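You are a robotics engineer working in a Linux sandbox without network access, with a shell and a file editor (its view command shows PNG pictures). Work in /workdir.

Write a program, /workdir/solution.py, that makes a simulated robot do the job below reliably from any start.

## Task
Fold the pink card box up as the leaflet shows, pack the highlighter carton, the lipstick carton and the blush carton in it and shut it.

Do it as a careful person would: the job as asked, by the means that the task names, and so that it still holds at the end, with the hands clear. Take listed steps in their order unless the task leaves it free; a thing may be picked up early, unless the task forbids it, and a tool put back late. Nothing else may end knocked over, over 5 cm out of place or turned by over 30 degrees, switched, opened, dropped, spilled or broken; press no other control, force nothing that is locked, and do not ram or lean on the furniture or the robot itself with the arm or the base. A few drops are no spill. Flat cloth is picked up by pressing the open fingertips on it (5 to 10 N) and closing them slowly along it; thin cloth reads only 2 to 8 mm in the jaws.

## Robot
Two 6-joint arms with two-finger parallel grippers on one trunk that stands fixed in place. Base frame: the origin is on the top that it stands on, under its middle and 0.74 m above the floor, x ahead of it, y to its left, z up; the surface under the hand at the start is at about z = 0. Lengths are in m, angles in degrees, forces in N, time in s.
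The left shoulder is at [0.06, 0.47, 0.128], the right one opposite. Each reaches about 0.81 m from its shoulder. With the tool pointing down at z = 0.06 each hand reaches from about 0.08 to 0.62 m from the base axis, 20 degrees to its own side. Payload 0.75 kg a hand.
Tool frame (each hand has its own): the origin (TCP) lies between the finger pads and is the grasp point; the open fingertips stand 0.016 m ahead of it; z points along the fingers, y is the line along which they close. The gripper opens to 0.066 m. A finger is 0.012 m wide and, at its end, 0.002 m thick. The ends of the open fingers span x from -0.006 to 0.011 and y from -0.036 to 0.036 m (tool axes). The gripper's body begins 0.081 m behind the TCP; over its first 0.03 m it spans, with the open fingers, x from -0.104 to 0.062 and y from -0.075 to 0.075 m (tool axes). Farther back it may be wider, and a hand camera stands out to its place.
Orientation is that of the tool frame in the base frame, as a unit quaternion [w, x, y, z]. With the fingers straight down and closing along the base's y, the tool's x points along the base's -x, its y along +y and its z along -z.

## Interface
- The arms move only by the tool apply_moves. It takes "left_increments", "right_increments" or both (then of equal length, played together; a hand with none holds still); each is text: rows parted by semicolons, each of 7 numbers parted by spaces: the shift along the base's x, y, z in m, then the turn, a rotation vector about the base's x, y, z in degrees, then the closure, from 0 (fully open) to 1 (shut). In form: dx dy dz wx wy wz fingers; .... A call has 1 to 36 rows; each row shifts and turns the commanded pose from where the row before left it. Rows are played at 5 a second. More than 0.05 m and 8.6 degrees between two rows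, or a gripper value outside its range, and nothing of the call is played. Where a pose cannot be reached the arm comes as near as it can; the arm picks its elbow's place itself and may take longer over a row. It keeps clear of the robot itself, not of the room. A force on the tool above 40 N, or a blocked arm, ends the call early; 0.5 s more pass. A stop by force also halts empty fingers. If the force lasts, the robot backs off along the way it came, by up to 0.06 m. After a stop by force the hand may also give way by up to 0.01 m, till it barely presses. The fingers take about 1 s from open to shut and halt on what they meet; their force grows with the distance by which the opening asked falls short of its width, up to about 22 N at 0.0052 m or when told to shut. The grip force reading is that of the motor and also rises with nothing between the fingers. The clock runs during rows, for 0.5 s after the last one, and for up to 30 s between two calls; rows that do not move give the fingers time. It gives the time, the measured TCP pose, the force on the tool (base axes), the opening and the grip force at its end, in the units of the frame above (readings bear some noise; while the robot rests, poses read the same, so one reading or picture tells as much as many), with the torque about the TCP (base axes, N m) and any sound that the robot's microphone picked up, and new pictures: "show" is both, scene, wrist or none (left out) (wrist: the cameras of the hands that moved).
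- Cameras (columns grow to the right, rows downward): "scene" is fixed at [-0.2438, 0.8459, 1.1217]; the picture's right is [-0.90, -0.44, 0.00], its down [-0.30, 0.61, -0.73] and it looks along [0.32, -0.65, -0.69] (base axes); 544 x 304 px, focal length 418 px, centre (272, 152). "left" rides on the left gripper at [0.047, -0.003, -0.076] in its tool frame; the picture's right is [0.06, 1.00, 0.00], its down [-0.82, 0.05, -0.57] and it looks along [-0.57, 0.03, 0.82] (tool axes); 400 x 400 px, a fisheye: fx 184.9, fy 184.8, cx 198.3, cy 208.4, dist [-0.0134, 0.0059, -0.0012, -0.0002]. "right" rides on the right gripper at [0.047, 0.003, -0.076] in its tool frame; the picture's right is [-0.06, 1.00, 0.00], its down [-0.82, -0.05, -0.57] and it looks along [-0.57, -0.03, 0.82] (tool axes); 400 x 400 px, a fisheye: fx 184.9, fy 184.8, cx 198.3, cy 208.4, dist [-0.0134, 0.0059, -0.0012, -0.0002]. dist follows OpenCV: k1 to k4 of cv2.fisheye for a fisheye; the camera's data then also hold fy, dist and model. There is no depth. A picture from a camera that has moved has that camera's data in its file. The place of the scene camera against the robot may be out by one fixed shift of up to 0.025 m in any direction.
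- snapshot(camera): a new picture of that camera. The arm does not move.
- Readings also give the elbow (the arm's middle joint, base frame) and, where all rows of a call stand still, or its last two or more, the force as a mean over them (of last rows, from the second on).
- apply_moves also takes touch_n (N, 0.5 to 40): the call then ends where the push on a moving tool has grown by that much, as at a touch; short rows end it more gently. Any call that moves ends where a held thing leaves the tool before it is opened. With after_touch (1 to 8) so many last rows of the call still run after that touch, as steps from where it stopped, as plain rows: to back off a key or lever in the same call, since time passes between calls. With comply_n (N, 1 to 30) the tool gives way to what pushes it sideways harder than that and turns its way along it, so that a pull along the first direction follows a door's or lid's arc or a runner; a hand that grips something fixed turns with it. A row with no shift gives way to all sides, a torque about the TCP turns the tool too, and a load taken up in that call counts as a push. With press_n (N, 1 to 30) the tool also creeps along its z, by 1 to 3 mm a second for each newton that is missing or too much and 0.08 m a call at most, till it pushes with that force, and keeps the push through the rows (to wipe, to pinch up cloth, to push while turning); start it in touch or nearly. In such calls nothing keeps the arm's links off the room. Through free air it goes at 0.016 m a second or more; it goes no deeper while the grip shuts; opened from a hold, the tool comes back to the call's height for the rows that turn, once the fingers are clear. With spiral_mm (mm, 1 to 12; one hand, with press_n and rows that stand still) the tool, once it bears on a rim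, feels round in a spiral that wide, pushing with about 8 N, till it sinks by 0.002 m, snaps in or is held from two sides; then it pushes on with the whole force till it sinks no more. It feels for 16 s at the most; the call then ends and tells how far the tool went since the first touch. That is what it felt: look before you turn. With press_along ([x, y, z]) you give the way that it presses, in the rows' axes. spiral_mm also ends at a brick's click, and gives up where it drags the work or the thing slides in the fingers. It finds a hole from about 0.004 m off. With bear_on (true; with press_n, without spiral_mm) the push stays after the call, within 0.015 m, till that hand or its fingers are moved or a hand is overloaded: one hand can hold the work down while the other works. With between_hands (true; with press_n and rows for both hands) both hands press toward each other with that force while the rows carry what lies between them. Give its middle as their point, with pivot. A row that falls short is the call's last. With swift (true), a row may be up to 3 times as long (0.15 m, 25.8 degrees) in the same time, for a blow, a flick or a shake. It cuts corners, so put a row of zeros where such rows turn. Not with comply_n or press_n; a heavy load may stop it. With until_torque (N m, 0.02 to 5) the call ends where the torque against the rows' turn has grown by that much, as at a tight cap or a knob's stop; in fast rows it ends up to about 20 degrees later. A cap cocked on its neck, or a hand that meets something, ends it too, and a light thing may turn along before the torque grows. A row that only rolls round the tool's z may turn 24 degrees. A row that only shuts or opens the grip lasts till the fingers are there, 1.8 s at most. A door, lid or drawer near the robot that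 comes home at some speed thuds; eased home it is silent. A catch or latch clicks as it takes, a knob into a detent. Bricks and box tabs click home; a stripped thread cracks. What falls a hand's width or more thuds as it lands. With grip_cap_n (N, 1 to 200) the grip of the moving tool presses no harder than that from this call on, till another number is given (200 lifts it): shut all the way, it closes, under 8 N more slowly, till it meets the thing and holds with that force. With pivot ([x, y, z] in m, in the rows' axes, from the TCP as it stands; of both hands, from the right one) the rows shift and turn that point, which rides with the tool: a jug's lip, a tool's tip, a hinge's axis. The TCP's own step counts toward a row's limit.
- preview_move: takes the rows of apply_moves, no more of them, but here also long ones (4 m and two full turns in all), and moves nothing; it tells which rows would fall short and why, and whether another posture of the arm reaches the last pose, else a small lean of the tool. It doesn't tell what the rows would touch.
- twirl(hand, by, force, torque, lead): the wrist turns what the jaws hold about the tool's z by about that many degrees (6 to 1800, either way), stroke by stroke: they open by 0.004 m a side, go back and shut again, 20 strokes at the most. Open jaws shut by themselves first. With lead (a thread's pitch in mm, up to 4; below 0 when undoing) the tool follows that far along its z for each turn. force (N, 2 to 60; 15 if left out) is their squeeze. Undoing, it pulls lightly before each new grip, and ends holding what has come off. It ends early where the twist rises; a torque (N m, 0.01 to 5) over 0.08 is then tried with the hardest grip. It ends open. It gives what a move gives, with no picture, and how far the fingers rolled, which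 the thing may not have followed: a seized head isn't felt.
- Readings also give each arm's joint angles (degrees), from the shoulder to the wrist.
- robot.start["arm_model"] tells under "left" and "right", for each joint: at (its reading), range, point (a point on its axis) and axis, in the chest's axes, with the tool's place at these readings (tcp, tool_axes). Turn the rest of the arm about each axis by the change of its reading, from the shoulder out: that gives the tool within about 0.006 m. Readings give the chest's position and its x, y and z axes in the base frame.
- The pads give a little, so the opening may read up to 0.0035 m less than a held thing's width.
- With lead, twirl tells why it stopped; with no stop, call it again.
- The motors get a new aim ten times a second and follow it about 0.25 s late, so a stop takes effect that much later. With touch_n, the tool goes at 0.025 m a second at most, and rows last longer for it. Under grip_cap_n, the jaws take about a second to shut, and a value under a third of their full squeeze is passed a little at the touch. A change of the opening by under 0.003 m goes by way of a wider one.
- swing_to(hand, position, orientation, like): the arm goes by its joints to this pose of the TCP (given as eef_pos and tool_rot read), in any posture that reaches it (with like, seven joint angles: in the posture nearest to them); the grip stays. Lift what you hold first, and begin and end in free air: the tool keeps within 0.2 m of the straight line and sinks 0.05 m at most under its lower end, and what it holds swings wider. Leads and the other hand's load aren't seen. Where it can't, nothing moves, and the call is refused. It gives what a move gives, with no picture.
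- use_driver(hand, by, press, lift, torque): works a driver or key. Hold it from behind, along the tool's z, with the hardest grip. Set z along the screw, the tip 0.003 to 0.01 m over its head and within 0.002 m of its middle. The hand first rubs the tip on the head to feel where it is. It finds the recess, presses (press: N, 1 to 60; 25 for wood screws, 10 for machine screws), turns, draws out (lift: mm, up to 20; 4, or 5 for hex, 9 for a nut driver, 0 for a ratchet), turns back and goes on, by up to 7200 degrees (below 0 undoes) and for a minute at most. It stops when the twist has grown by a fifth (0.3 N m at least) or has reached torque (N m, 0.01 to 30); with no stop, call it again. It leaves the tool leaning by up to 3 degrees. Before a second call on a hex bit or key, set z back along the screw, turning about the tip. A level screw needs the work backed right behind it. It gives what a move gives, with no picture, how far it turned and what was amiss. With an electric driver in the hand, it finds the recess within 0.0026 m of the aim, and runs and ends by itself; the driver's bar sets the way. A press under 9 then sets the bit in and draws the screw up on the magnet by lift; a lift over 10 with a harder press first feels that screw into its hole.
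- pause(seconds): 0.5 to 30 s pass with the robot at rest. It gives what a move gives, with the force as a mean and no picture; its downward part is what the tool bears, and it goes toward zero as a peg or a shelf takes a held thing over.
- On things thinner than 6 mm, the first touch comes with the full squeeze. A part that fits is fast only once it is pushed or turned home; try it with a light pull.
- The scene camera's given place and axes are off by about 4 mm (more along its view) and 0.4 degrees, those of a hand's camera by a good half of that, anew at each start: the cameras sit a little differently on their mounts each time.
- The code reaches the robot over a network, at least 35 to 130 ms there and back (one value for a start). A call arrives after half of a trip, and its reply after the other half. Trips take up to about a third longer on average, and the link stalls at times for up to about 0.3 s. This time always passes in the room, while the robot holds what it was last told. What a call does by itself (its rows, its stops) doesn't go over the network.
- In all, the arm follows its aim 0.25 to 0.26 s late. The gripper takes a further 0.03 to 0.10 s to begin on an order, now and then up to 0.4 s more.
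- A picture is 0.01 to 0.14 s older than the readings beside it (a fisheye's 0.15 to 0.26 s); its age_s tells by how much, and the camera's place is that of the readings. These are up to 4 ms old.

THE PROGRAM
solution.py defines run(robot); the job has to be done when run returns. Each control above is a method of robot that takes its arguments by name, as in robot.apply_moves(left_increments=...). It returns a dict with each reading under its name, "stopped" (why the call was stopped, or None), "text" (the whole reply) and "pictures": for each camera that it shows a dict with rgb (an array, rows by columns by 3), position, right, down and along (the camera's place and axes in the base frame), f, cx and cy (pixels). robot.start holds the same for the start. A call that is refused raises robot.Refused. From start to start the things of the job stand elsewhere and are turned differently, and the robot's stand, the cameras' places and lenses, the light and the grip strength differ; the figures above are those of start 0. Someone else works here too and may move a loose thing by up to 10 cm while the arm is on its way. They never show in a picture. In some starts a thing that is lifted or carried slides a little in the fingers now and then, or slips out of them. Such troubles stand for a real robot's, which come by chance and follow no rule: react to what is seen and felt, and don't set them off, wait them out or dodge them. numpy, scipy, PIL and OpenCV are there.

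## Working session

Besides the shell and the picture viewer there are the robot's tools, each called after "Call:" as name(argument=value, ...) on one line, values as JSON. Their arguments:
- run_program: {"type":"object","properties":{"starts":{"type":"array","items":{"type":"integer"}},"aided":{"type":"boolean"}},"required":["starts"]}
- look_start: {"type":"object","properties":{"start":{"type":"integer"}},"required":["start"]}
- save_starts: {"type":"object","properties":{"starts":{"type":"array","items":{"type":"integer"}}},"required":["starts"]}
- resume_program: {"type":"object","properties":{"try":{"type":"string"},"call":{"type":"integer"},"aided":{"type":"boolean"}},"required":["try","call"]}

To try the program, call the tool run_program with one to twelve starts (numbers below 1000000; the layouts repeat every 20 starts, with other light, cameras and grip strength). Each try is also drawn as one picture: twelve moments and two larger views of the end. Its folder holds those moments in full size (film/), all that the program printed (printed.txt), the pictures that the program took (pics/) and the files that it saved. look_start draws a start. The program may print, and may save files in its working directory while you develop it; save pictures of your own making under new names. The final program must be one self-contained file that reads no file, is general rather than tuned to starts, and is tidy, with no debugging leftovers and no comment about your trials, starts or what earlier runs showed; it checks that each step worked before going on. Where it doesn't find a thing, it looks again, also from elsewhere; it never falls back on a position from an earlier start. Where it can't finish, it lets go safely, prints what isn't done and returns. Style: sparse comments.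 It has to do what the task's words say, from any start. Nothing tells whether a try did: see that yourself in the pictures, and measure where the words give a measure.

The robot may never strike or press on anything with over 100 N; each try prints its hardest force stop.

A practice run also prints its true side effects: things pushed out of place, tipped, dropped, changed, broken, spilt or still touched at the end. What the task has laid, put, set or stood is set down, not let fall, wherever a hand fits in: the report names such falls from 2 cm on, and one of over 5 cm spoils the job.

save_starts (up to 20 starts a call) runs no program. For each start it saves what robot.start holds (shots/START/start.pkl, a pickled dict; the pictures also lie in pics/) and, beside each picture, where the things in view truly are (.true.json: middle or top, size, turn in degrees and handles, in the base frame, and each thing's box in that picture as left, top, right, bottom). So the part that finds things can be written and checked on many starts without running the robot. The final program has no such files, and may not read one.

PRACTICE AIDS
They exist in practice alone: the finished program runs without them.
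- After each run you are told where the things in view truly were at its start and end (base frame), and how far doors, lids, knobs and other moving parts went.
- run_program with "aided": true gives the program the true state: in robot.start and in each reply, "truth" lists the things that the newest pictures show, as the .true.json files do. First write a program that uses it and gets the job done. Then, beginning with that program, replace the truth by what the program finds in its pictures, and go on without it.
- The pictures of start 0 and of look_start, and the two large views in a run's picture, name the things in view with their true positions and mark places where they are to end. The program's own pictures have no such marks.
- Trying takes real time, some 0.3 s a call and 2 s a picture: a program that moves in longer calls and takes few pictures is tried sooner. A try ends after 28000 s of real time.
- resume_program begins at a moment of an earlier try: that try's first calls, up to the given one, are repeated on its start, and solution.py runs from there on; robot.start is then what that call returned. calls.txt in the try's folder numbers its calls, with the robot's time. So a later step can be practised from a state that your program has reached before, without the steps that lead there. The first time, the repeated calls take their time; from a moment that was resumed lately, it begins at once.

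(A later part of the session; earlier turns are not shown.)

View /workdir/v/a.png

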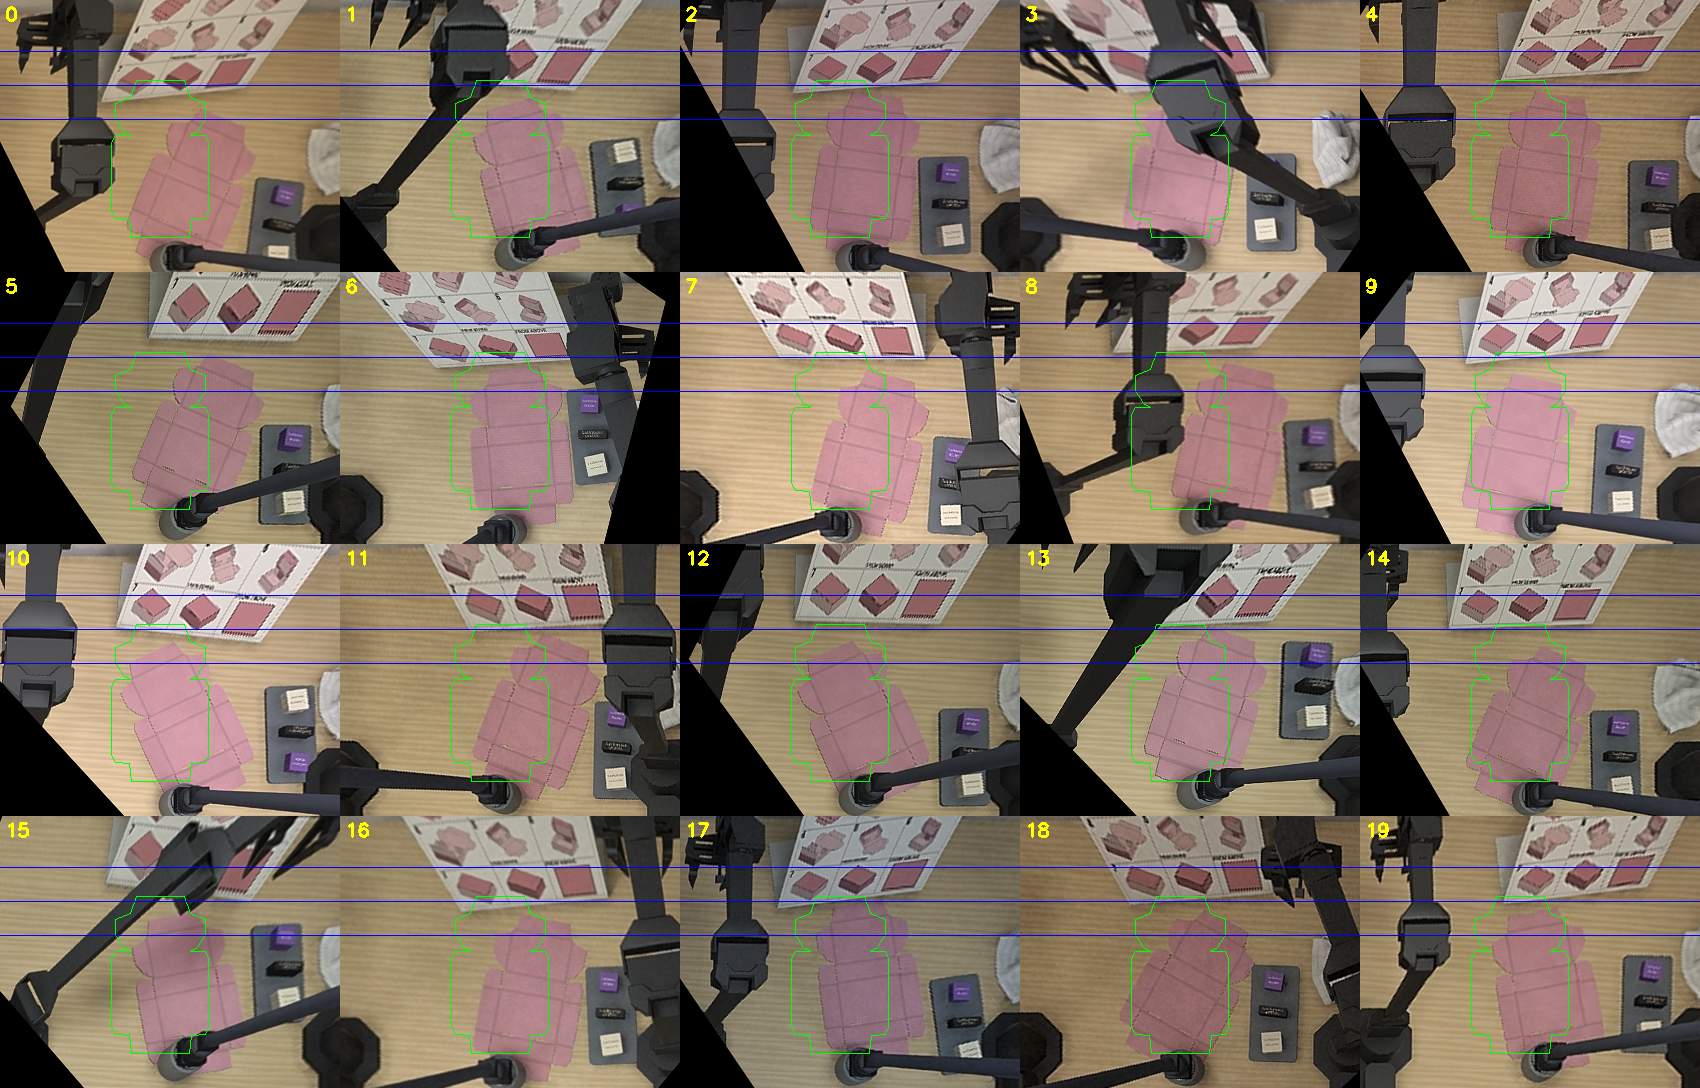

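```bash
cd /workdir && ls -la . src exp tools runs
```

```text
.:
total 72
drwxr-xr-x 10 agent agent  4096 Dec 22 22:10 .
drwxr-xr-x 22 root  root   4096 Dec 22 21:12 ..
drwxr-xr-x  2 agent agent  4096 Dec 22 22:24 exp
-rwxr-xr-x  1 agent agent   105 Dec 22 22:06 mk
drwxr-xr-x  2 agent agent  4096 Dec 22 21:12 pics
-rwxr-xr-x  1 agent agent   159 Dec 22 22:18 pr
drwxr-xr-x 16 agent agent  4096 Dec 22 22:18 runs
drwxr-xr-x 22 agent agent  4096 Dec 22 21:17 shots
-rw-r--r--  1 agent agent 16600 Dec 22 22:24 solution.py
drwxr-xr-x  2 agent agent  4096 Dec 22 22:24 src
drwxr-xr-x  3 agent agent  4096 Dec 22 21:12 start0
drwxr-xr-x  2 agent agent  4096 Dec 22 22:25 tools
drwxr-xr-x  2 agent agent  4096 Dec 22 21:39 v

exp:
total 60
drwxr-xr-x  2 agent agent 4096 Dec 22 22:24 .
drwxr-xr-x 10 agent agent 4096 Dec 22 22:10 ..
-rw-r--r--  1 agent agent 1144 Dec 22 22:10 e10.py
-rw-r--r--  1 agent agent 2024 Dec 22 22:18 e11.py
-rw-r--r--  1 agent agent  575 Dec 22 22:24 e12.py
-rw-r--r--  1 agent agent 1588 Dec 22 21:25 e2.py
-rw-r--r--  1 agent agent  886 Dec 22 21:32 e3.py
-rw-r--r--  1 agent agent  395 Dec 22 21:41 e4.py
-rw-r--r--  1 agent agent  517 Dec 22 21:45 e5.py
-rw-r--r--  1 agent agent 1011 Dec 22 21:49 e6.py
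-rw-r--r--  1 agent agent 1142 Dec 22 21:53 e7.py
-rw-r--r--  1 agent agent 1580 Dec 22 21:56 e8.py
-rw-r--r--  1 agent agent  384 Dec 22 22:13 e9.py
-rw-r--r--  1 agent agent 4412 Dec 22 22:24 ops.py

runs:
total 64
drwxr-xr-x 16 agent agent 4096 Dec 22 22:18 .
drwxr-xr-x 10 agent agent 4096 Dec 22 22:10 ..
drwxr-xr-x  4 agent agent 4096 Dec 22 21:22 002_start0
drwxr-xr-x  4 agent agent 4096 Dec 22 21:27 003_start0
drwxr-xr-x  4 agent agent 4096 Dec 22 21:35 004_start10
drwxr-xr-x  4 agent agent 4096 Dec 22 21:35 004_start17
drwxr-xr-x  4 agent agent 4096 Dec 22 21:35 004_start2
drwxr-xr-x  4 agent agent 4096 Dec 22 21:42 005_start2
drwxr-xr-x  4 agent agent 4096 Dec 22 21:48 006_start2
drwxr-xr-x  4 agent agent 4096 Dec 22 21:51 007_start2
drwxr-xr-x  4 agent agent 4096 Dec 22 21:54 008_start2
drwxr-xr-x  4 agent agent 4096 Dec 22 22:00 009_start2
drwxr-xr-x  4 agent agent 4096 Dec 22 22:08 010_start2
drwxr-xr-x  4 agent agent 4096 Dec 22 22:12 011_start2
drwxr-xr-x  4 agent agent 4096 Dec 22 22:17 012_start2
drwxr-xr-x  4 agent agent 4096 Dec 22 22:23 013_start2

src:
total 40
drwxr-xr-x  2 agent agent 4096 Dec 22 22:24 .
drwxr-xr-x 10 agent agent 4096 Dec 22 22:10 ..
-rw-r--r--  1 agent agent 3609 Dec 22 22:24 arm.py
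-rw-r--r--  1 agent agent 4876 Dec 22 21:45 base0.py
-rw-r--r--  1 agent agent 4919 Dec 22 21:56 base1.py
-rw-r--r--  1 agent agent 4891 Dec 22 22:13 dev.py
-rw-r--r--  1 agent agent 3113 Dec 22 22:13 kin.py

tools:
total 92
drwxr-xr-x  2 agent agent 4096 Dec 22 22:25 .
drwxr-xr-x 10 agent agent 4096 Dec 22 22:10 ..
-rw-r--r--  1 agent agent 2977 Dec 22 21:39 ba.py
-rw-r--r--  1 agent agent 1444 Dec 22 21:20 cam.py
-rw-r--r--  1 agent agent 4215 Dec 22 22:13 dry.py
-rw-r--r--  1 agent agent  411 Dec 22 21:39 errs.py
-rw-r--r--  1 agent agent 1922 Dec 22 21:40 errs2.py
-rw-r--r--  1 agent agent  841 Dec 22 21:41 fing.py
-rw-r--r--  1 agent agent 4531 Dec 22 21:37 flatfit.py
-rw-r--r--  1 agent agent 2165 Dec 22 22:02 kp.py
-rw-r--r--  1 agent agent 1555 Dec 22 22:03 kp2.py
-rw-r--r--  1 agent agent 1037 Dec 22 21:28 leaf.py
-rw-r--r--  1 agent agent  795 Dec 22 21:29 rect.py
-rw-r--r--  1 agent agent 1084 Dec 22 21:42 side.py
-rw-r--r--  1 agent agent 1306 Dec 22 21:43 stiff.py
-rw-r--r--  1 agent agent  905 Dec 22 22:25 top.py
-rw-r--r--  1 agent agent  622 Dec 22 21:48 trk.py
-rw-r--r--  1 agent agent  730 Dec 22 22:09 trk2.py
-rw-r--r--  1 agent agent  879 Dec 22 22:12 trk3.py
-rw-r--r--  1 agent agent  502 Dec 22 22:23 trk4.py
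-rw-r--r--  1 agent agent 1618 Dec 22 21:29 truthfit.py
```

```bash
cd /workdir && cat src/kin.py src/arm.py src/dev.py
```

```text
import math
from collections import namedtuple

import cv2
import numpy as np
from scipy.ndimage import gaussian_filter, gaussian_filter1d, map_coordinates
from scipy.optimize import least_squares
from scipy.spatial.transform import Rotation

# Lengths are in mm and angles in degrees throughout.
HANDS = ("left", "right")
SIGN = {"left": 1.0, "right": -1.0}
OTHER = {"left": "right", "right": "left"}
X, Y, Z = np.eye(3)


def cos(a):
    return math.cos(math.radians(a))


def sin(a):
    return math.sin(math.radians(a))


def rx(a):
    c, s = cos(a), sin(a)
    return np.array([[1, 0, 0], [0, c, -s], [0, s, c]])


def ry(a):
    c, s = cos(a), sin(a)
    return np.array([[c, 0, s], [0, 1, 0], [-s, 0, c]])


def rz(a):
    c, s = cos(a), sin(a)
    return np.array([[c, -s, 0], [s, c, 0], [0, 0, 1]])


def rot(w):
    return cv2.Rodrigues(np.radians(np.asarray(w, float)))[0]


def rotvec(R):
    return Rotation.from_matrix(R).as_rotvec(degrees=True)


def vec(*v):
    return np.array(v, float)


def norm(v):
    return np.linalg.norm(v, axis=-1)


def unit(v):
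    v = np.asarray(v, float)
    return v / (norm(v)[..., None] + 1e-12)


def wrap(a, period=360):
    return (a + period / 2) % period - period / 2


# ---------------------------------------------------------------- arms

LINK = np.array([[0, 0, 1.0], [0, 1, 0], [-1, 0, 0]])
UPPER, FORE, HAND = vec(59.55, 0, 300), 300.0, 199.7
LIMITS = np.array([[-175, 175], [-104, 70], [14, 178], [-175, 175], [-105, 126], [-175, 175.0]])
SLACK = vec(0.18, 0.58, 0.48, 0.18, 0.18, 0.2)
SAG = vec(0, 0.4, 0.35, 0, 0.05, 0)
STROKE = 66.0


def shoulder(hand):
    return vec(60, 470 * SIGN[hand], 128)


def fk(hand, q):
    s = -SIGN[hand]
    upper = rz(s * q[0]) @ ry(q[1])
    fore = upper @ ry(q[2] - 90)
    tool = fore @ rx(s * q[3]) @ ry(q[4]) @ rx(s * q[5])
    return shoulder(hand) + upper @ UPPER + fore[:, 0] * FORE + tool[:, 0] * HAND, tool @ LINK


def ik(hand, p, R, near=None):
    s = -SIGN[hand]
    w = p - HAND * R[:, 2] - shoulder(hand)
    a, d = norm(UPPER), norm(w)
    if d > a + FORE - 0.1:
        return None
    turn = math.degrees(math.atan2(w[1], w[0]))
    rise = math.degrees(math.atan2(w[2], math.hypot(w[0], w[1])) + math.acos((a * a + d * d - FORE**2) / (2 * a * d)))
    fore = rise - 180 + math.degrees(math.acos((a * a + FORE**2 - d * d) / (2 * a * FORE)))
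    lean = math.degrees(math.atan2(UPPER[2], UPPER[0])) - rise
    M = (rz(turn) @ ry(-fore)).T @ R @ LINK.T
    first, last = math.atan2(M[1, 0], -M[2, 0]), math.atan2(M[0, 1], M[0, 2])
    bend = math.acos(min(1.0, M[0, 0]))
    q = vec(s * turn, lean, 90 - fore - lean, s * math.degrees(first), math.degrees(bend), s * math.degrees(last))
    if near is not None and abs(wrap(q[3] - near[3])) > 90:
        q[3:] = wrap(q[3] + 180), -q[4], wrap(q[5] + 180)
    return q


def in_reach(q):
    return q is not None and bool(np.all(q > LIMITS[:, 0]) and np.all(q < LIMITS[:, 1]))


def read_pose(reply, hand):
    w, x, y, z = reply[hand + "_tool_rot"]
    return 1000 * np.array(reply[hand + "_eef_pos"]), Rotation.from_quat([x, y, z, w]).as_matrix()



TIP = vec(4, 0, 15.5)
DOWN = np.diag([-1.0, 1, -1])
GIVE = vec(0.8, 0.18, 0.16, 0.85, 0.35, 2.0) / 1000
Way = namedtuple("Way", "at R gap finger push step", defaults=(None, None, None, 0, (0, 0, 0), None))


class Trouble(Exception):
    pass


def aim(toward, tilt, camera):
    """Tool axes for a hand that leans toward one bearing and has its camera on another."""
    return rot(tilt * vec(-sin(toward), cos(toward), 0)) @ rz(camera - 180) @ DOWN


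def fingertip(gap, finger):
    return TIP + finger * gap / 2 * Y


class Arm:
    """Turns wanted fingertip poses into rows, allowing for joint offsets, friction and softness."""

    def __init__(self, hand, reply):
        self.hand = hand
        self.offset, self.mount, self.sag = np.zeros(6), np.zeros(6), SAG.copy()
        self.gap = STROKE
        self.sync(reply)

    def sync(self, reply, command=None):
        self.read(reply)
        self.command = command or read_pose(reply, self.hand)
        self.goal = self.aimed = self.q
        self.lean, self.push = np.zeros(6), np.zeros(3)

    def read(self, reply):
        self.q = ik(self.hand, *read_pose(reply, self.hand), np.delete(reply[self.hand + "_joint angles"], 2))
        self.opening = 1000 * reply[self.hand + "_opening"]
        self.force = np.array(reply[self.hand + "_contact_force"])

    def learn(self):
        if norm(self.force) < 8 and not norm(self.push):
            self.sag += 0.2 * np.clip(self.q - self.goal, -0.6, 0.6)

    def pose(self, q):
        return fk(self.hand, q + self.offset)

    def tip(self, finger=0, q=None):
        p, R = self.pose(self.q if q is None else q)
        return p + R @ fingertip(self.gap, finger)

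    def joints(self, at, R, point):
        q = ik(self.hand, at - R @ point, R)
        if q is None or not in_reach(q - self.offset):
            raise Trouble(f"the {self.hand} hand cannot reach {np.round(at)}")
        return q - self.offset

    def plan(self, ways, step):
        q, gap, push, rows = self.goal, self.gap, self.push, []
        for way in ways:
            p0, R0 = self.pose(q)
            at0, gap0, push0 = p0 + R0 @ fingertip(gap, way.finger), gap, push
            shift = np.zeros(3) if way.at is None else way.at - at0
            turn = np.zeros(3) if way.R is None else rotvec(way.R @ R0.T)
            widen = 0 if way.gap is None else way.gap - gap0
            n = math.ceil(max(1, norm(shift) / (way.step or step), norm(turn) / 6.5, abs(widen) / 9, norm(way.push - push0) / 4))
            for k in np.arange(1, n + 1) / n:
                gap, push = gap0 + k * widen, push0 + k * (way.push - push0)
                point = fingertip(gap, way.finger)
                q = self.joints(at0 + k * shift, rot(k * turn) @ R0, point)
                rows.append((q, gap, push, point))
        return rows

    def row(self, q, gap, push, point):
        aimed = q.copy()
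        if norm(push):
            tips = np.array([p + R @ point for p, R in (self.pose(q + d) for d in 0.01 * np.eye(7, 6))])
            aimed += GIVE * ((tips[:6] - tips[6]) @ push) / math.radians(0.01)
        self.lean = np.clip(self.lean + 3 * (aimed - self.aimed), -SLACK, SLACK)
        self.goal, self.aimed, self.gap, self.push = q, aimed, gap, push
        stretch = (ry(q[1]) @ UPPER)[0] + FORE * sin(q[1] + q[2])
        sag = self.sag + vec(0, 0.003 * (stretch - 300), 0, 0, 0, 0)
        (p0, R0), self.command = self.command, fk(self.hand, aimed - sag + self.lean)
        p, R = self.command
        return " ".join(f"{v:.6f}" for v in (*(p - p0) / 1000, *rotvec(R @ R0.T), np.clip(1 - gap / STROKE, 0, 1)))


import pickle
np.set_printoptions(precision=1, suppress=True, linewidth=200)
CAL={2:dict(left=[0.12,0.02,-0.09,-0.08,-0.09,-3.9,-0.6,2.55,0.28,0.2,-0.08,-0.03],right=[-0.72,0.11,-0.06,1.5,0.61,2.23,0.69,-1.07,0.71,-0.06,-0.1,0.03],box=(192.1,-33.4,-8.12))}
class Rig:
    def __init__(s,robot,cal):
        s.robot=robot; s.r=robot.start; s.arm={h:Arm(h,s.r) for h in HANDS}; s.log=[]; s.n=0; s.box=vec(*cal['box']); s.last=''; s.T={}; s.fake=type(robot).__name__=='Fake'
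        for h in HANDS: s.arm[h].offset=vec(*cal[h][:6]); s.arm[h].mount=vec(*cal[h][6:]); s.arm[h].gap=min(66,s.arm[h].opening)
    def P(s,p): return rz(s.box[2])@np.array(p,float)+vec(s.box[0],s.box[1],0)
    def B(s,p): return rz(-s.box[2])@(p-vec(s.box[0],s.box[1],0))
    def anchor(s):
        for h in HANDS:
            p,R=read_pose(s.r,h); p=p+vec(0,0,10)
            s.r=s.robot.swing_to(hand=h,position=list(p/1000),orientation=list(np.roll(Rotation.from_matrix(R).as_quat(),1))); s.n+=1
            s.arm[h].sync(s.r,(p,R)); s.note('swing',[h])
    def play(s,tag='',step=30,rest=0,free=False,**kw):
        Rb=rz(s.box[2])
        P={h:s.arm[h].plan([w._replace(at=None if w.at is None else s.P(w.at),R=None if w.R is None else Rb@w.R,push=Rb@np.array(w.push,float)) for w in kw.pop(h)],step) for h in HANDS if h in kw}
        n=max(map(len,P.values()))+rest; show=kw.pop('show',None)
        for a in range(0,n,36):
            k=dict(kw)
            for h in P: k[h+'_increments']=';'.join(s.arm[h].row(*P[h][min(i,len(P[h])-1)]) for i in range(a,min(n,a+36)))
            if show and a+36>=n: k['show']=show
            s.r=s.robot.apply_moves(**k); s.n+=1
            for h in HANDS: s.arm[h].read(s.r)
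            s.note(tag,list(P),{h:P[h][min(a+35,len(P[h])-1)][3] for h in P})
            if s.r['stopped']:
                for h in HANDS: s.arm[h].sync(s.r)
                raise Trouble('stopped')
        if free:
            for h in P: s.arm[h].learn()
        return s.r
    def go(s,h,*ways,tag='',**kw): return s.play(tag,**{h:ways},**kw)
    def note(s,tag,hs,pt={}):
        r=s.r; s.log.append(dict(r,tag=tag,n=s.n,q={h:s.arm[h].q for h in HANDS},qgoal={h:s.arm[h].goal for h in HANDS},lean={h:s.arm[h].lean for h in HANDS},cmd={h:s.arm[h].command for h in HANDS},box=s.box,moved=hs))
        msg='#%d %s'%(s.n,tag)
        for h in hs:
            a=s.arm[h]; w=pt.get(h,TIP); t=[p+R@w for p,R in (a.pose(a.q),a.pose(a.goal))]
            msg+=' |%s%s e%s F%s'%(h[0],s.B(t[0]) if t[0][2]<8 else s.B(t[0]).round().astype(int),rz(-s.box[2])@(t[0]-t[1]),(rz(-s.box[2])@r.get(h+'_mean force',r[h+'_contact_force'])).round().astype(int))
            if abs(a.opening-a.gap)>1.2: msg+=' o%.1f'%a.opening
        extra=[l for l in r['text'].split('\n') if not l.startswith(('left_','right_','chest','time','left joints','right joints','taken','stops so'))]
        print(' '.join(msg.split()).replace('[ ','['),extra or '',s.truth(r))
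    def truth(s,r):
        o=[]
        for t in r.get('truth',[]):
            nm=t['name'].replace('pink card box ',''); old=s.T.get(nm); s.T[nm]=t
            if nm=='pink card box' or 'carton' in nm:
                if not old or norm(np.array(old['said'][0])-t['centre'])>0.0015 or old['said'][1]!=(t['yaw'],t['tilt']):
                    o.insert(0,'%s(%s %d/%d)'%(nm[:4],' '.join('%d'%round(v*1000) for v in t['centre']),wrap(t['yaw']+90),t['tilt'])); t['said']=(t['centre'],(t['yaw'],t['tilt']))
                else: t['said']=old['said']
            elif 'now' in t:
                t['said']=old['said'] if old else 0
                if abs(t['now']-t['said'])>1: o.append('%s=%.0f'%(''.join(w[0] for w in nm.split()),t['now'])); t['said']=t['now']
        return ' '.join(o)
    def ang(s,name): return s.T.get(name,{}).get('now',0)
    def locate(s,snap=True):
        if snap: s.snap('scene')
        now={t['name'].replace('pink card box ',''):1000*np.array(t['centre']) for t in s.r.get('truth',[]) if 'centre' in t}
        if s.fake or 'pink card box' not in now: return
        c=now['pink card box']; yaw=wrap(s.T['pink card box']['yaw']+90); num=0; den=1/0.3**2
        for n,b in (('lid',0),('lid flap',0),('inner wall',0),('back wall',0),('front wall',0),('wall top',0),('left side',90),('right side',90)):
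            if n in now:
                d=(now[n]-c)[:2]; w=(norm(d)/0.5/57.3)**2; num+=w*wrap(math.degrees(math.atan2(d[1],d[0]))-b-yaw,180); den+=w
        s.box=vec(c[0],c[1],yaw+num/den); print('box',s.box)
    def snap(s,cam,tag=''):
        r=s.robot.snapshot(camera=cam); s.n+=1; s.r={**s.r,**r}; s.note('snap '+cam+tag,[]); s.r={**s.r,'pictures':{}}; return r
    def save(s): pickle.dump(s.log,open('log.pkl','wb'))
def run(robot):
    rig=Rig(robot,CAL[2]); rig.note('start',HANDS)
    try: main(rig)
    except Trouble as e: print('TROUBLE',e)
    finally: rig.save(); print('t=%.0f'%rig.r['time']+'\n'*2500)
```

```bash
cd /workdir && cat exp/ops.py exp/e12.py mk pr tools/dry.py
```

```text
def hold(rig,h,at,R=None,force=12):
    s=SIGN[h]; R=aim(70*s,12,250*s) if R is None else R
    at=vec(*at,3.5); arm=rig.arm[h]
    rig.go(h,Way(at+90*Z,R,66),Way(at+12*Z,R,66,step=20),tag='_over',free=True)
    rig.go(h,Way(at,R,66,step=5),Way(at,R,66,push=-0.7*force*Z),tag='_hold')
    for i in range(3):
        lack=force+3-arm.force[2]
        if abs(lack)<3 or rig.fake: break
        rig.go(h,Way(push=arm.push-0.8*lack*Z),tag='_bear')
def up(rig,h,z=110):
    p=rig.B(rig.arm[h].tip(q=rig.arm[h].goal)); return [Way(p),Way(p+8*Z,step=4),Way(vec(p[0],p[1],max(z,p[2]+8)),step=20)]
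def park(rig,*hs):
    rig.play('park',**{h:up(rig,h)+[Way(rig.B(vec(230,230*SIGN[h],160)),aim(90*SIGN[h]-rig.box[2],15,180*SIGN[h]-rig.box[2]))] for h in hs},free=True)
def drag(rig,h,at,box):
    R=aim(70*SIGN[h],0,250*SIGN[h])
    hold(rig,h,at,R,force=8)
    b0=rig.box; rig.box=vec(*box)
    rig.go(h,Way(vec(*at,3.5),R,66,push=rig.arm[h].push),step=6,tag='drag')
    park(rig,h); rig.locate()
def pry(rig,h,hinge,out,length,R,top=45,force=13):
    o=vec(cos(out),sin(out),0); c=vec(*hinge,0); f=np.sign(R[:,1]@o); arm=rig.arm[h]
    def d(a): return o*cos(a)+Z*sin(a)
    def W(p,push=(0,0,0),step=None): return Way(p,R,66,f,push,step)
    e=c+o*length; p=e+o*11+Z*4
    rig.go(h,W(e+o*20+Z*90),W(e+o*20+Z*18,step=20),W(p,step=6),tag='_down',free=True)
    base=arm.force[2]
    for i in range(12):
        p=p-np.clip(arm.tip(f)[2]-0.8,0.8,2.5)*(Z+0.7*o); rig.go(h,W(p),tag='_feel')
        if arm.force[2]>base+2.5 or rig.fake and p[2]<1: break
    c[2]=p[2]; r=length-3
    rig.go(h,W(c+r*o,step=3),W(c+r*o,-force*o-2*Z),tag='push')
    rig.go(h,*[W(c+r*d(a),-force*d(a)*min(1,(70-a)/40)+1.5*d(a+90)) for a in top*np.array([.04,.08,.13,.2,.28,.38,.5,.62,.75,.88,1])],tag='lift')
    ok=rig.fake or norm(rig.B(arm.tip(f))-c)>length-6
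    rig.go(h,W(c+(length+10)*d(top),step=3),tag='off')
    return ok
def fold_over(rig,h,hinge,out,length,R,top=175):
    o=vec(cos(out),sin(out),0); c=vec(*hinge,1.2)
    def d(a): return o*cos(a)+Z*sin(a)
    def W(p,push=(0,0,0),step=None): return Way(p,R,0,0,push,step)
    r=length-12
    rig.go(h,W(c+o*(length+16)+40*Z),W(c+o*(length+14)+5*Z,step=12),tag='_behind',free=True)
    rig.go(h,*[W(c+length*d(a)-12*Z,step=10) for a in range(20,91,10)],tag='fold')
    for A in ((100,110,120,130,140,150),(160,168)):
        rig.go(h,*[W(c+r*d(a)-2*d(a+90),3*d(a+90)) for a in A],tag='over')
    rig.go(h,W(c+r*d(top)-2*d(top+90),6*d(top+90),step=2),rest=2,tag='press')
    rig.go(h,*[W(c+r*d(a)-2*d(a+90)) for a in range(160,50,-15)],tag='back')
def side(rig,h):
    s=SIGN[h]
    for i in range(3):
        rig.locate(False)
        if pry(rig,h,(-10,91*s),90*s,53,aim(90*s,5,180)): break
    fold_over(rig,h,(15,91*s),90*s,53,aim(50*s,38,140*s))
    rig.go(h,*up(rig,h,75),tag='up')
def ear(rig,h,e):
    s=SIGN[h]; R=aim(90*s,6,180); f=-np.sign(R[1,1])*s; c=vec(62.8*e,91*s,30)
    def W(a,r=42,**k): return Way(c+r*vec(e*cos(a),-s*sin(a),0),R,66,f,**k)
    w=W(-33,48)
    rig.go(h,w._replace(at=w.at+45*Z),w._replace(step=15),tag='_ear',free=True)
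    rig.go(h,*[W(a) for a in range(-15,91,15)],tag='ear')
    rig.go(h,*[W(a) for a in range(105,151,15)],tag='ear')
    R=aim(0,0,180); p=vec(25*e,90*s,28)
    rig.go(h,Way(p,R,36),Way(p,R,0),rest=3,tag='pinch')
    rig.go(h,Way(p,R,30),Way(p+45*Z,R,30,step=10),tag='out')
def front(rig,h):
    s=SIGN[h]
    for i in range(3):
        rig.locate(False)
        if pry(rig,h,(-65.5,20*s),180,109.3,aim(172*s,5,262*s),top=30): break
    c=vec(-65.5,45*s,1.2); o=-X; L=111
    def d(a): return o*cos(a)+Z*sin(a)
    def Rt(t): return aim(150*s,t,270*s-t)
    rig.go(h,Way(c+o*(L+16)+60*Z,Rt(28),0),Way(c+o*(L+14)+5*Z,Rt(28),0,step=12),tag='behind',free=True)
    for A in ((10,15,22,30,40,50),(60,70,80,90)):
        rig.go(h,*[Way(c+L*d(a)-13*Z,Rt(28-a/6),0,step=10) for a in A],tag='raise')
    c=vec(-62,45*s,54); f=np.sign(Rt(0)[0,1])
    for A in ((105,120,135),(150,165,175)):
        rig.go(h,*[Way(c+40*d(a),Rt(13*(175-a)/85),0,step=10) for a in A],tag='roll')
    for A in ((175,),(190,205),(220,228)):
        rig.go(h,*[Way(c+40*d(a),Rt(0),8-40*cos(a),f,step=5) for a in A],tag='tuck')
    p=c+40*d(228)
    for g in (24,14,8):
        rig.go(h,Way(vec(-62.5-2*(g>8)+(g-8)/2,p[1],p[2]),Rt(0),g),rest=1,tag='pinch')
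    rig.snap(OTHER[h])
    rig.go(h,Way(gap=24),rest=1,tag='open')
    rig.go(h,*up(rig,h),tag='up')
def main(rig):
    rig.anchor()
    park(rig,*HANDS)
    drag(rig,'left',(45,0),(190,70,-14))
    hold(rig,'right',(-15,-50),force=20)
    side(rig,'left')
    park(rig,*HANDS)
    hold(rig,'left',(-15,50),force=20)
    side(rig,'right')
    for e in (-1,1): rig.locate(False); ear(rig,'right',e)
    park(rig,*HANDS); rig.locate()
    hold(rig,'right',(0,-48),force=12)
    for e in (1,-1): rig.locate(False); ear(rig,'left',e)
    park(rig,*HANDS); rig.locate()
    hold(rig,'right',(55,12),aim(-90,12,90),force=20)
    front(rig,'left')
    park(rig,*HANDS); rig.locate()
#!/bin/bash
cat src/kin.py src/arm.py src/dev.py $(for a in "$@"; do echo exp/$a.py; done) > solution.py
#!/bin/bash
d=$(ls -d runs/${1}* | tail -1); echo $d; grep -v -e '^=====' -e '^$' -e '^#[0-9]* _' $d/printed.txt | sed -z 's/ *\n  ^/ ^/g' | cut -c1-${2:-260}
import sys,pickle,json,numpy as np
sys.path.insert(0,'/workdir')
import solution as S
from scipy.spatial.transform import Rotation as Rot
from scipy.spatial import cKDTree
def hexa(c,n=8):
    c=np.array(c,float).reshape(2,2,2,3); N=[int(np.abs(np.diff(c,axis=k)).max()/n)+2 for k in range(3)]
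    g=np.stack(np.meshgrid(*[np.linspace(0,1,k) for k in N],indexing='ij'),-1).reshape(-1,3); g=g[((g==0)|(g==1)).any(1)]
    return sum(c[i,j,k]*(np.abs(1-np.array([i,j,k])-g)).prod(1)[:,None] for i in(0,1) for j in(0,1) for k in(0,1))
def bx(x,y,z): return hexa([(a,b,c) for a in x for b in y for c in z])
def fing(s):
    L=((15.5,(-1,9),(0,2)),(-49,(-24,28),(4.5,24.5)),(-77,(-18,18),(4.5,30)))
    return np.vstack([hexa([(x,s*y,z) for z,xs,ys in L[i:i+2] for x in xs for y in ys],5) for i in(0,1)])
PARTS=dict(rail=bx((-20,20),(-75,75),(-101,-77)),fish=bx((15,62),(-10,10),(-93,-73)),d405=bx((-122,-20),(-22,22),(-142,-95)),wrist=bx((-28,28),(-35,35),(-225,-101)),fa=fing(1),fb=fing(-1))
FORE=bx((0,300),(-30,30),(-22,22)); NAMES=sum([[k]*len(v) for k,v in PARTS.items()],[])+['fore']*len(FORE)
def cloud(h,q,gap):
    p,R=S.fk(h,q); P=np.vstack([v+{'fa':1,'fb':-1}.get(k,0)*gap/2*S.Y for k,v in PARTS.items()])@R.T+p
    U=S.rz(-S.SIGN[h]*q[0])@S.ry(q[1]); return np.vstack([P,FORE@(U@S.ry(q[2]-90)).T+S.shoulder(h)+U@S.UPPER])
BODY=np.array([n not in('fa','fb') for n in NAMES])
def check(C):
    d,i=cKDTree(C['left']).query(C['right'],distance_upper_bound=45); k=d.argmin(); best=(d[k],'l_'+NAMES[min(i[k],len(NAMES)-1)],'r_'+NAMES[k])
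    for h in C:
        d=np.hypot(C[h][:,0],C[h][:,1])-np.where(C[h][:,2]<45,45,22); best=min(best,(d.min(),h[0]+'_'+NAMES[d.argmin()],'pole'))
    return best,min(C[h][BODY,2].min() for h in C)
ROWS={h:[] for h in S.HANDS}; _row=S.Arm.row
def row(s,q,gap,*a): ROWS[s.hand].append((q,gap,s.offset)); return _row(s,q,gap,*a)
S.Arm.row=row
class Fake:
    fake=1
    def __init__(s,i):
        if ':' in i:
            run,n=i.split(':'); import glob; L=pickle.load(open(sorted(glob.glob(f'/workdir/runs/{run}*'))[-1]+'/log.pkl','rb')); s.start=L[int(n)]
        else:
            s.start=pickle.load(open(f'/workdir/shots/{i}/start.pkl','rb')); s.start['truth']=json.load(open(f'/workdir/shots/{i}/pics/000_scene.true.json'))['things']
        s.r=dict(s.start); s.r['pictures']={}; s.off={h:np.array(S.CAL[2][h][:6]) for h in S.HANDS}
    def apply_moves(s,**k):
        s.r=dict(s.r); rows={h:ROWS[h][:] for h in S.HANDS if ROWS[h]}
        for h in rows:
            ROWS[h].clear()
            for r in k[h+'_increments'].split(';'): v=np.array(r.split(),float); assert S.norm(v[:3])<0.05 and S.norm(v[3:6])<8.6,v
        C={h:cloud(h,S.ik(h,*S.read_pose(s.r,h))+s.off[h],1000*s.r[h+'_opening']) for h in S.HANDS}
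        best=(999,); low=999; n=len(list(rows.values())[0])
        for i in range(n):
            for h in rows: q,g,off=rows[h][i]; C[h]=cloud(h,q+off,g)
            b,l=check(C); best=min(best,b); low=min(low,l)
        t=''
        for h in rows:
            q=np.array([r[0] for r in rows[h]]); p,R=S.fk(h,q[-1]); s.r[h+'_opening']=rows[h][-1][1]/1000
            s.r[h+'_eef_pos']=p/1000; s.r[h+'_tool_rot']=Rot.from_matrix(R).as_quat(scalar_first=True); s.r[h+'_joint angles']=np.insert(q[-1],2,0)
            t+=' '.join('%d'%v for v in q[-1])+'; '
            if q[:,4].min()<18: t+='Q5 %d '%q[:,4].min()
            if len(q)>1 and np.abs(np.diff(q,axis=0)).max()>15: t+='JUMP %d '%np.abs(np.diff(q,axis=0)).max()
        if best[0]<25: t+='NEAR %d %s %s '%best
        if low<40: t+='low %d'%low
        s.r['text']=t; s.r['time']+=n/5+.6
        return s.r
    def swing_to(s,hand,position,orientation): s.r=dict(s.r); s.r[hand+'_eef_pos']=position; s.r[hand+'_tool_rot']=orientation; return s.r
    def snapshot(s,camera): return dict(s.r,text='taken')
    def pause(s,seconds): return s.r
if __name__=='__main__':
    import os,io,contextlib,re; os.chdir('/tmp'); b=io.StringIO()
    try:
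        with contextlib.redirect_stdout(b): S.run(Fake(sys.argv[1]))
    finally:
        for l in b.getvalue().split('\n'):
            if l and (len(sys.argv)>2 or re.search('Q5|JUMP|NEAR|low|TROUBLE|^t=',l)): print(re.sub(r' e\[.*?\] F\[.*?\]','',l))
```

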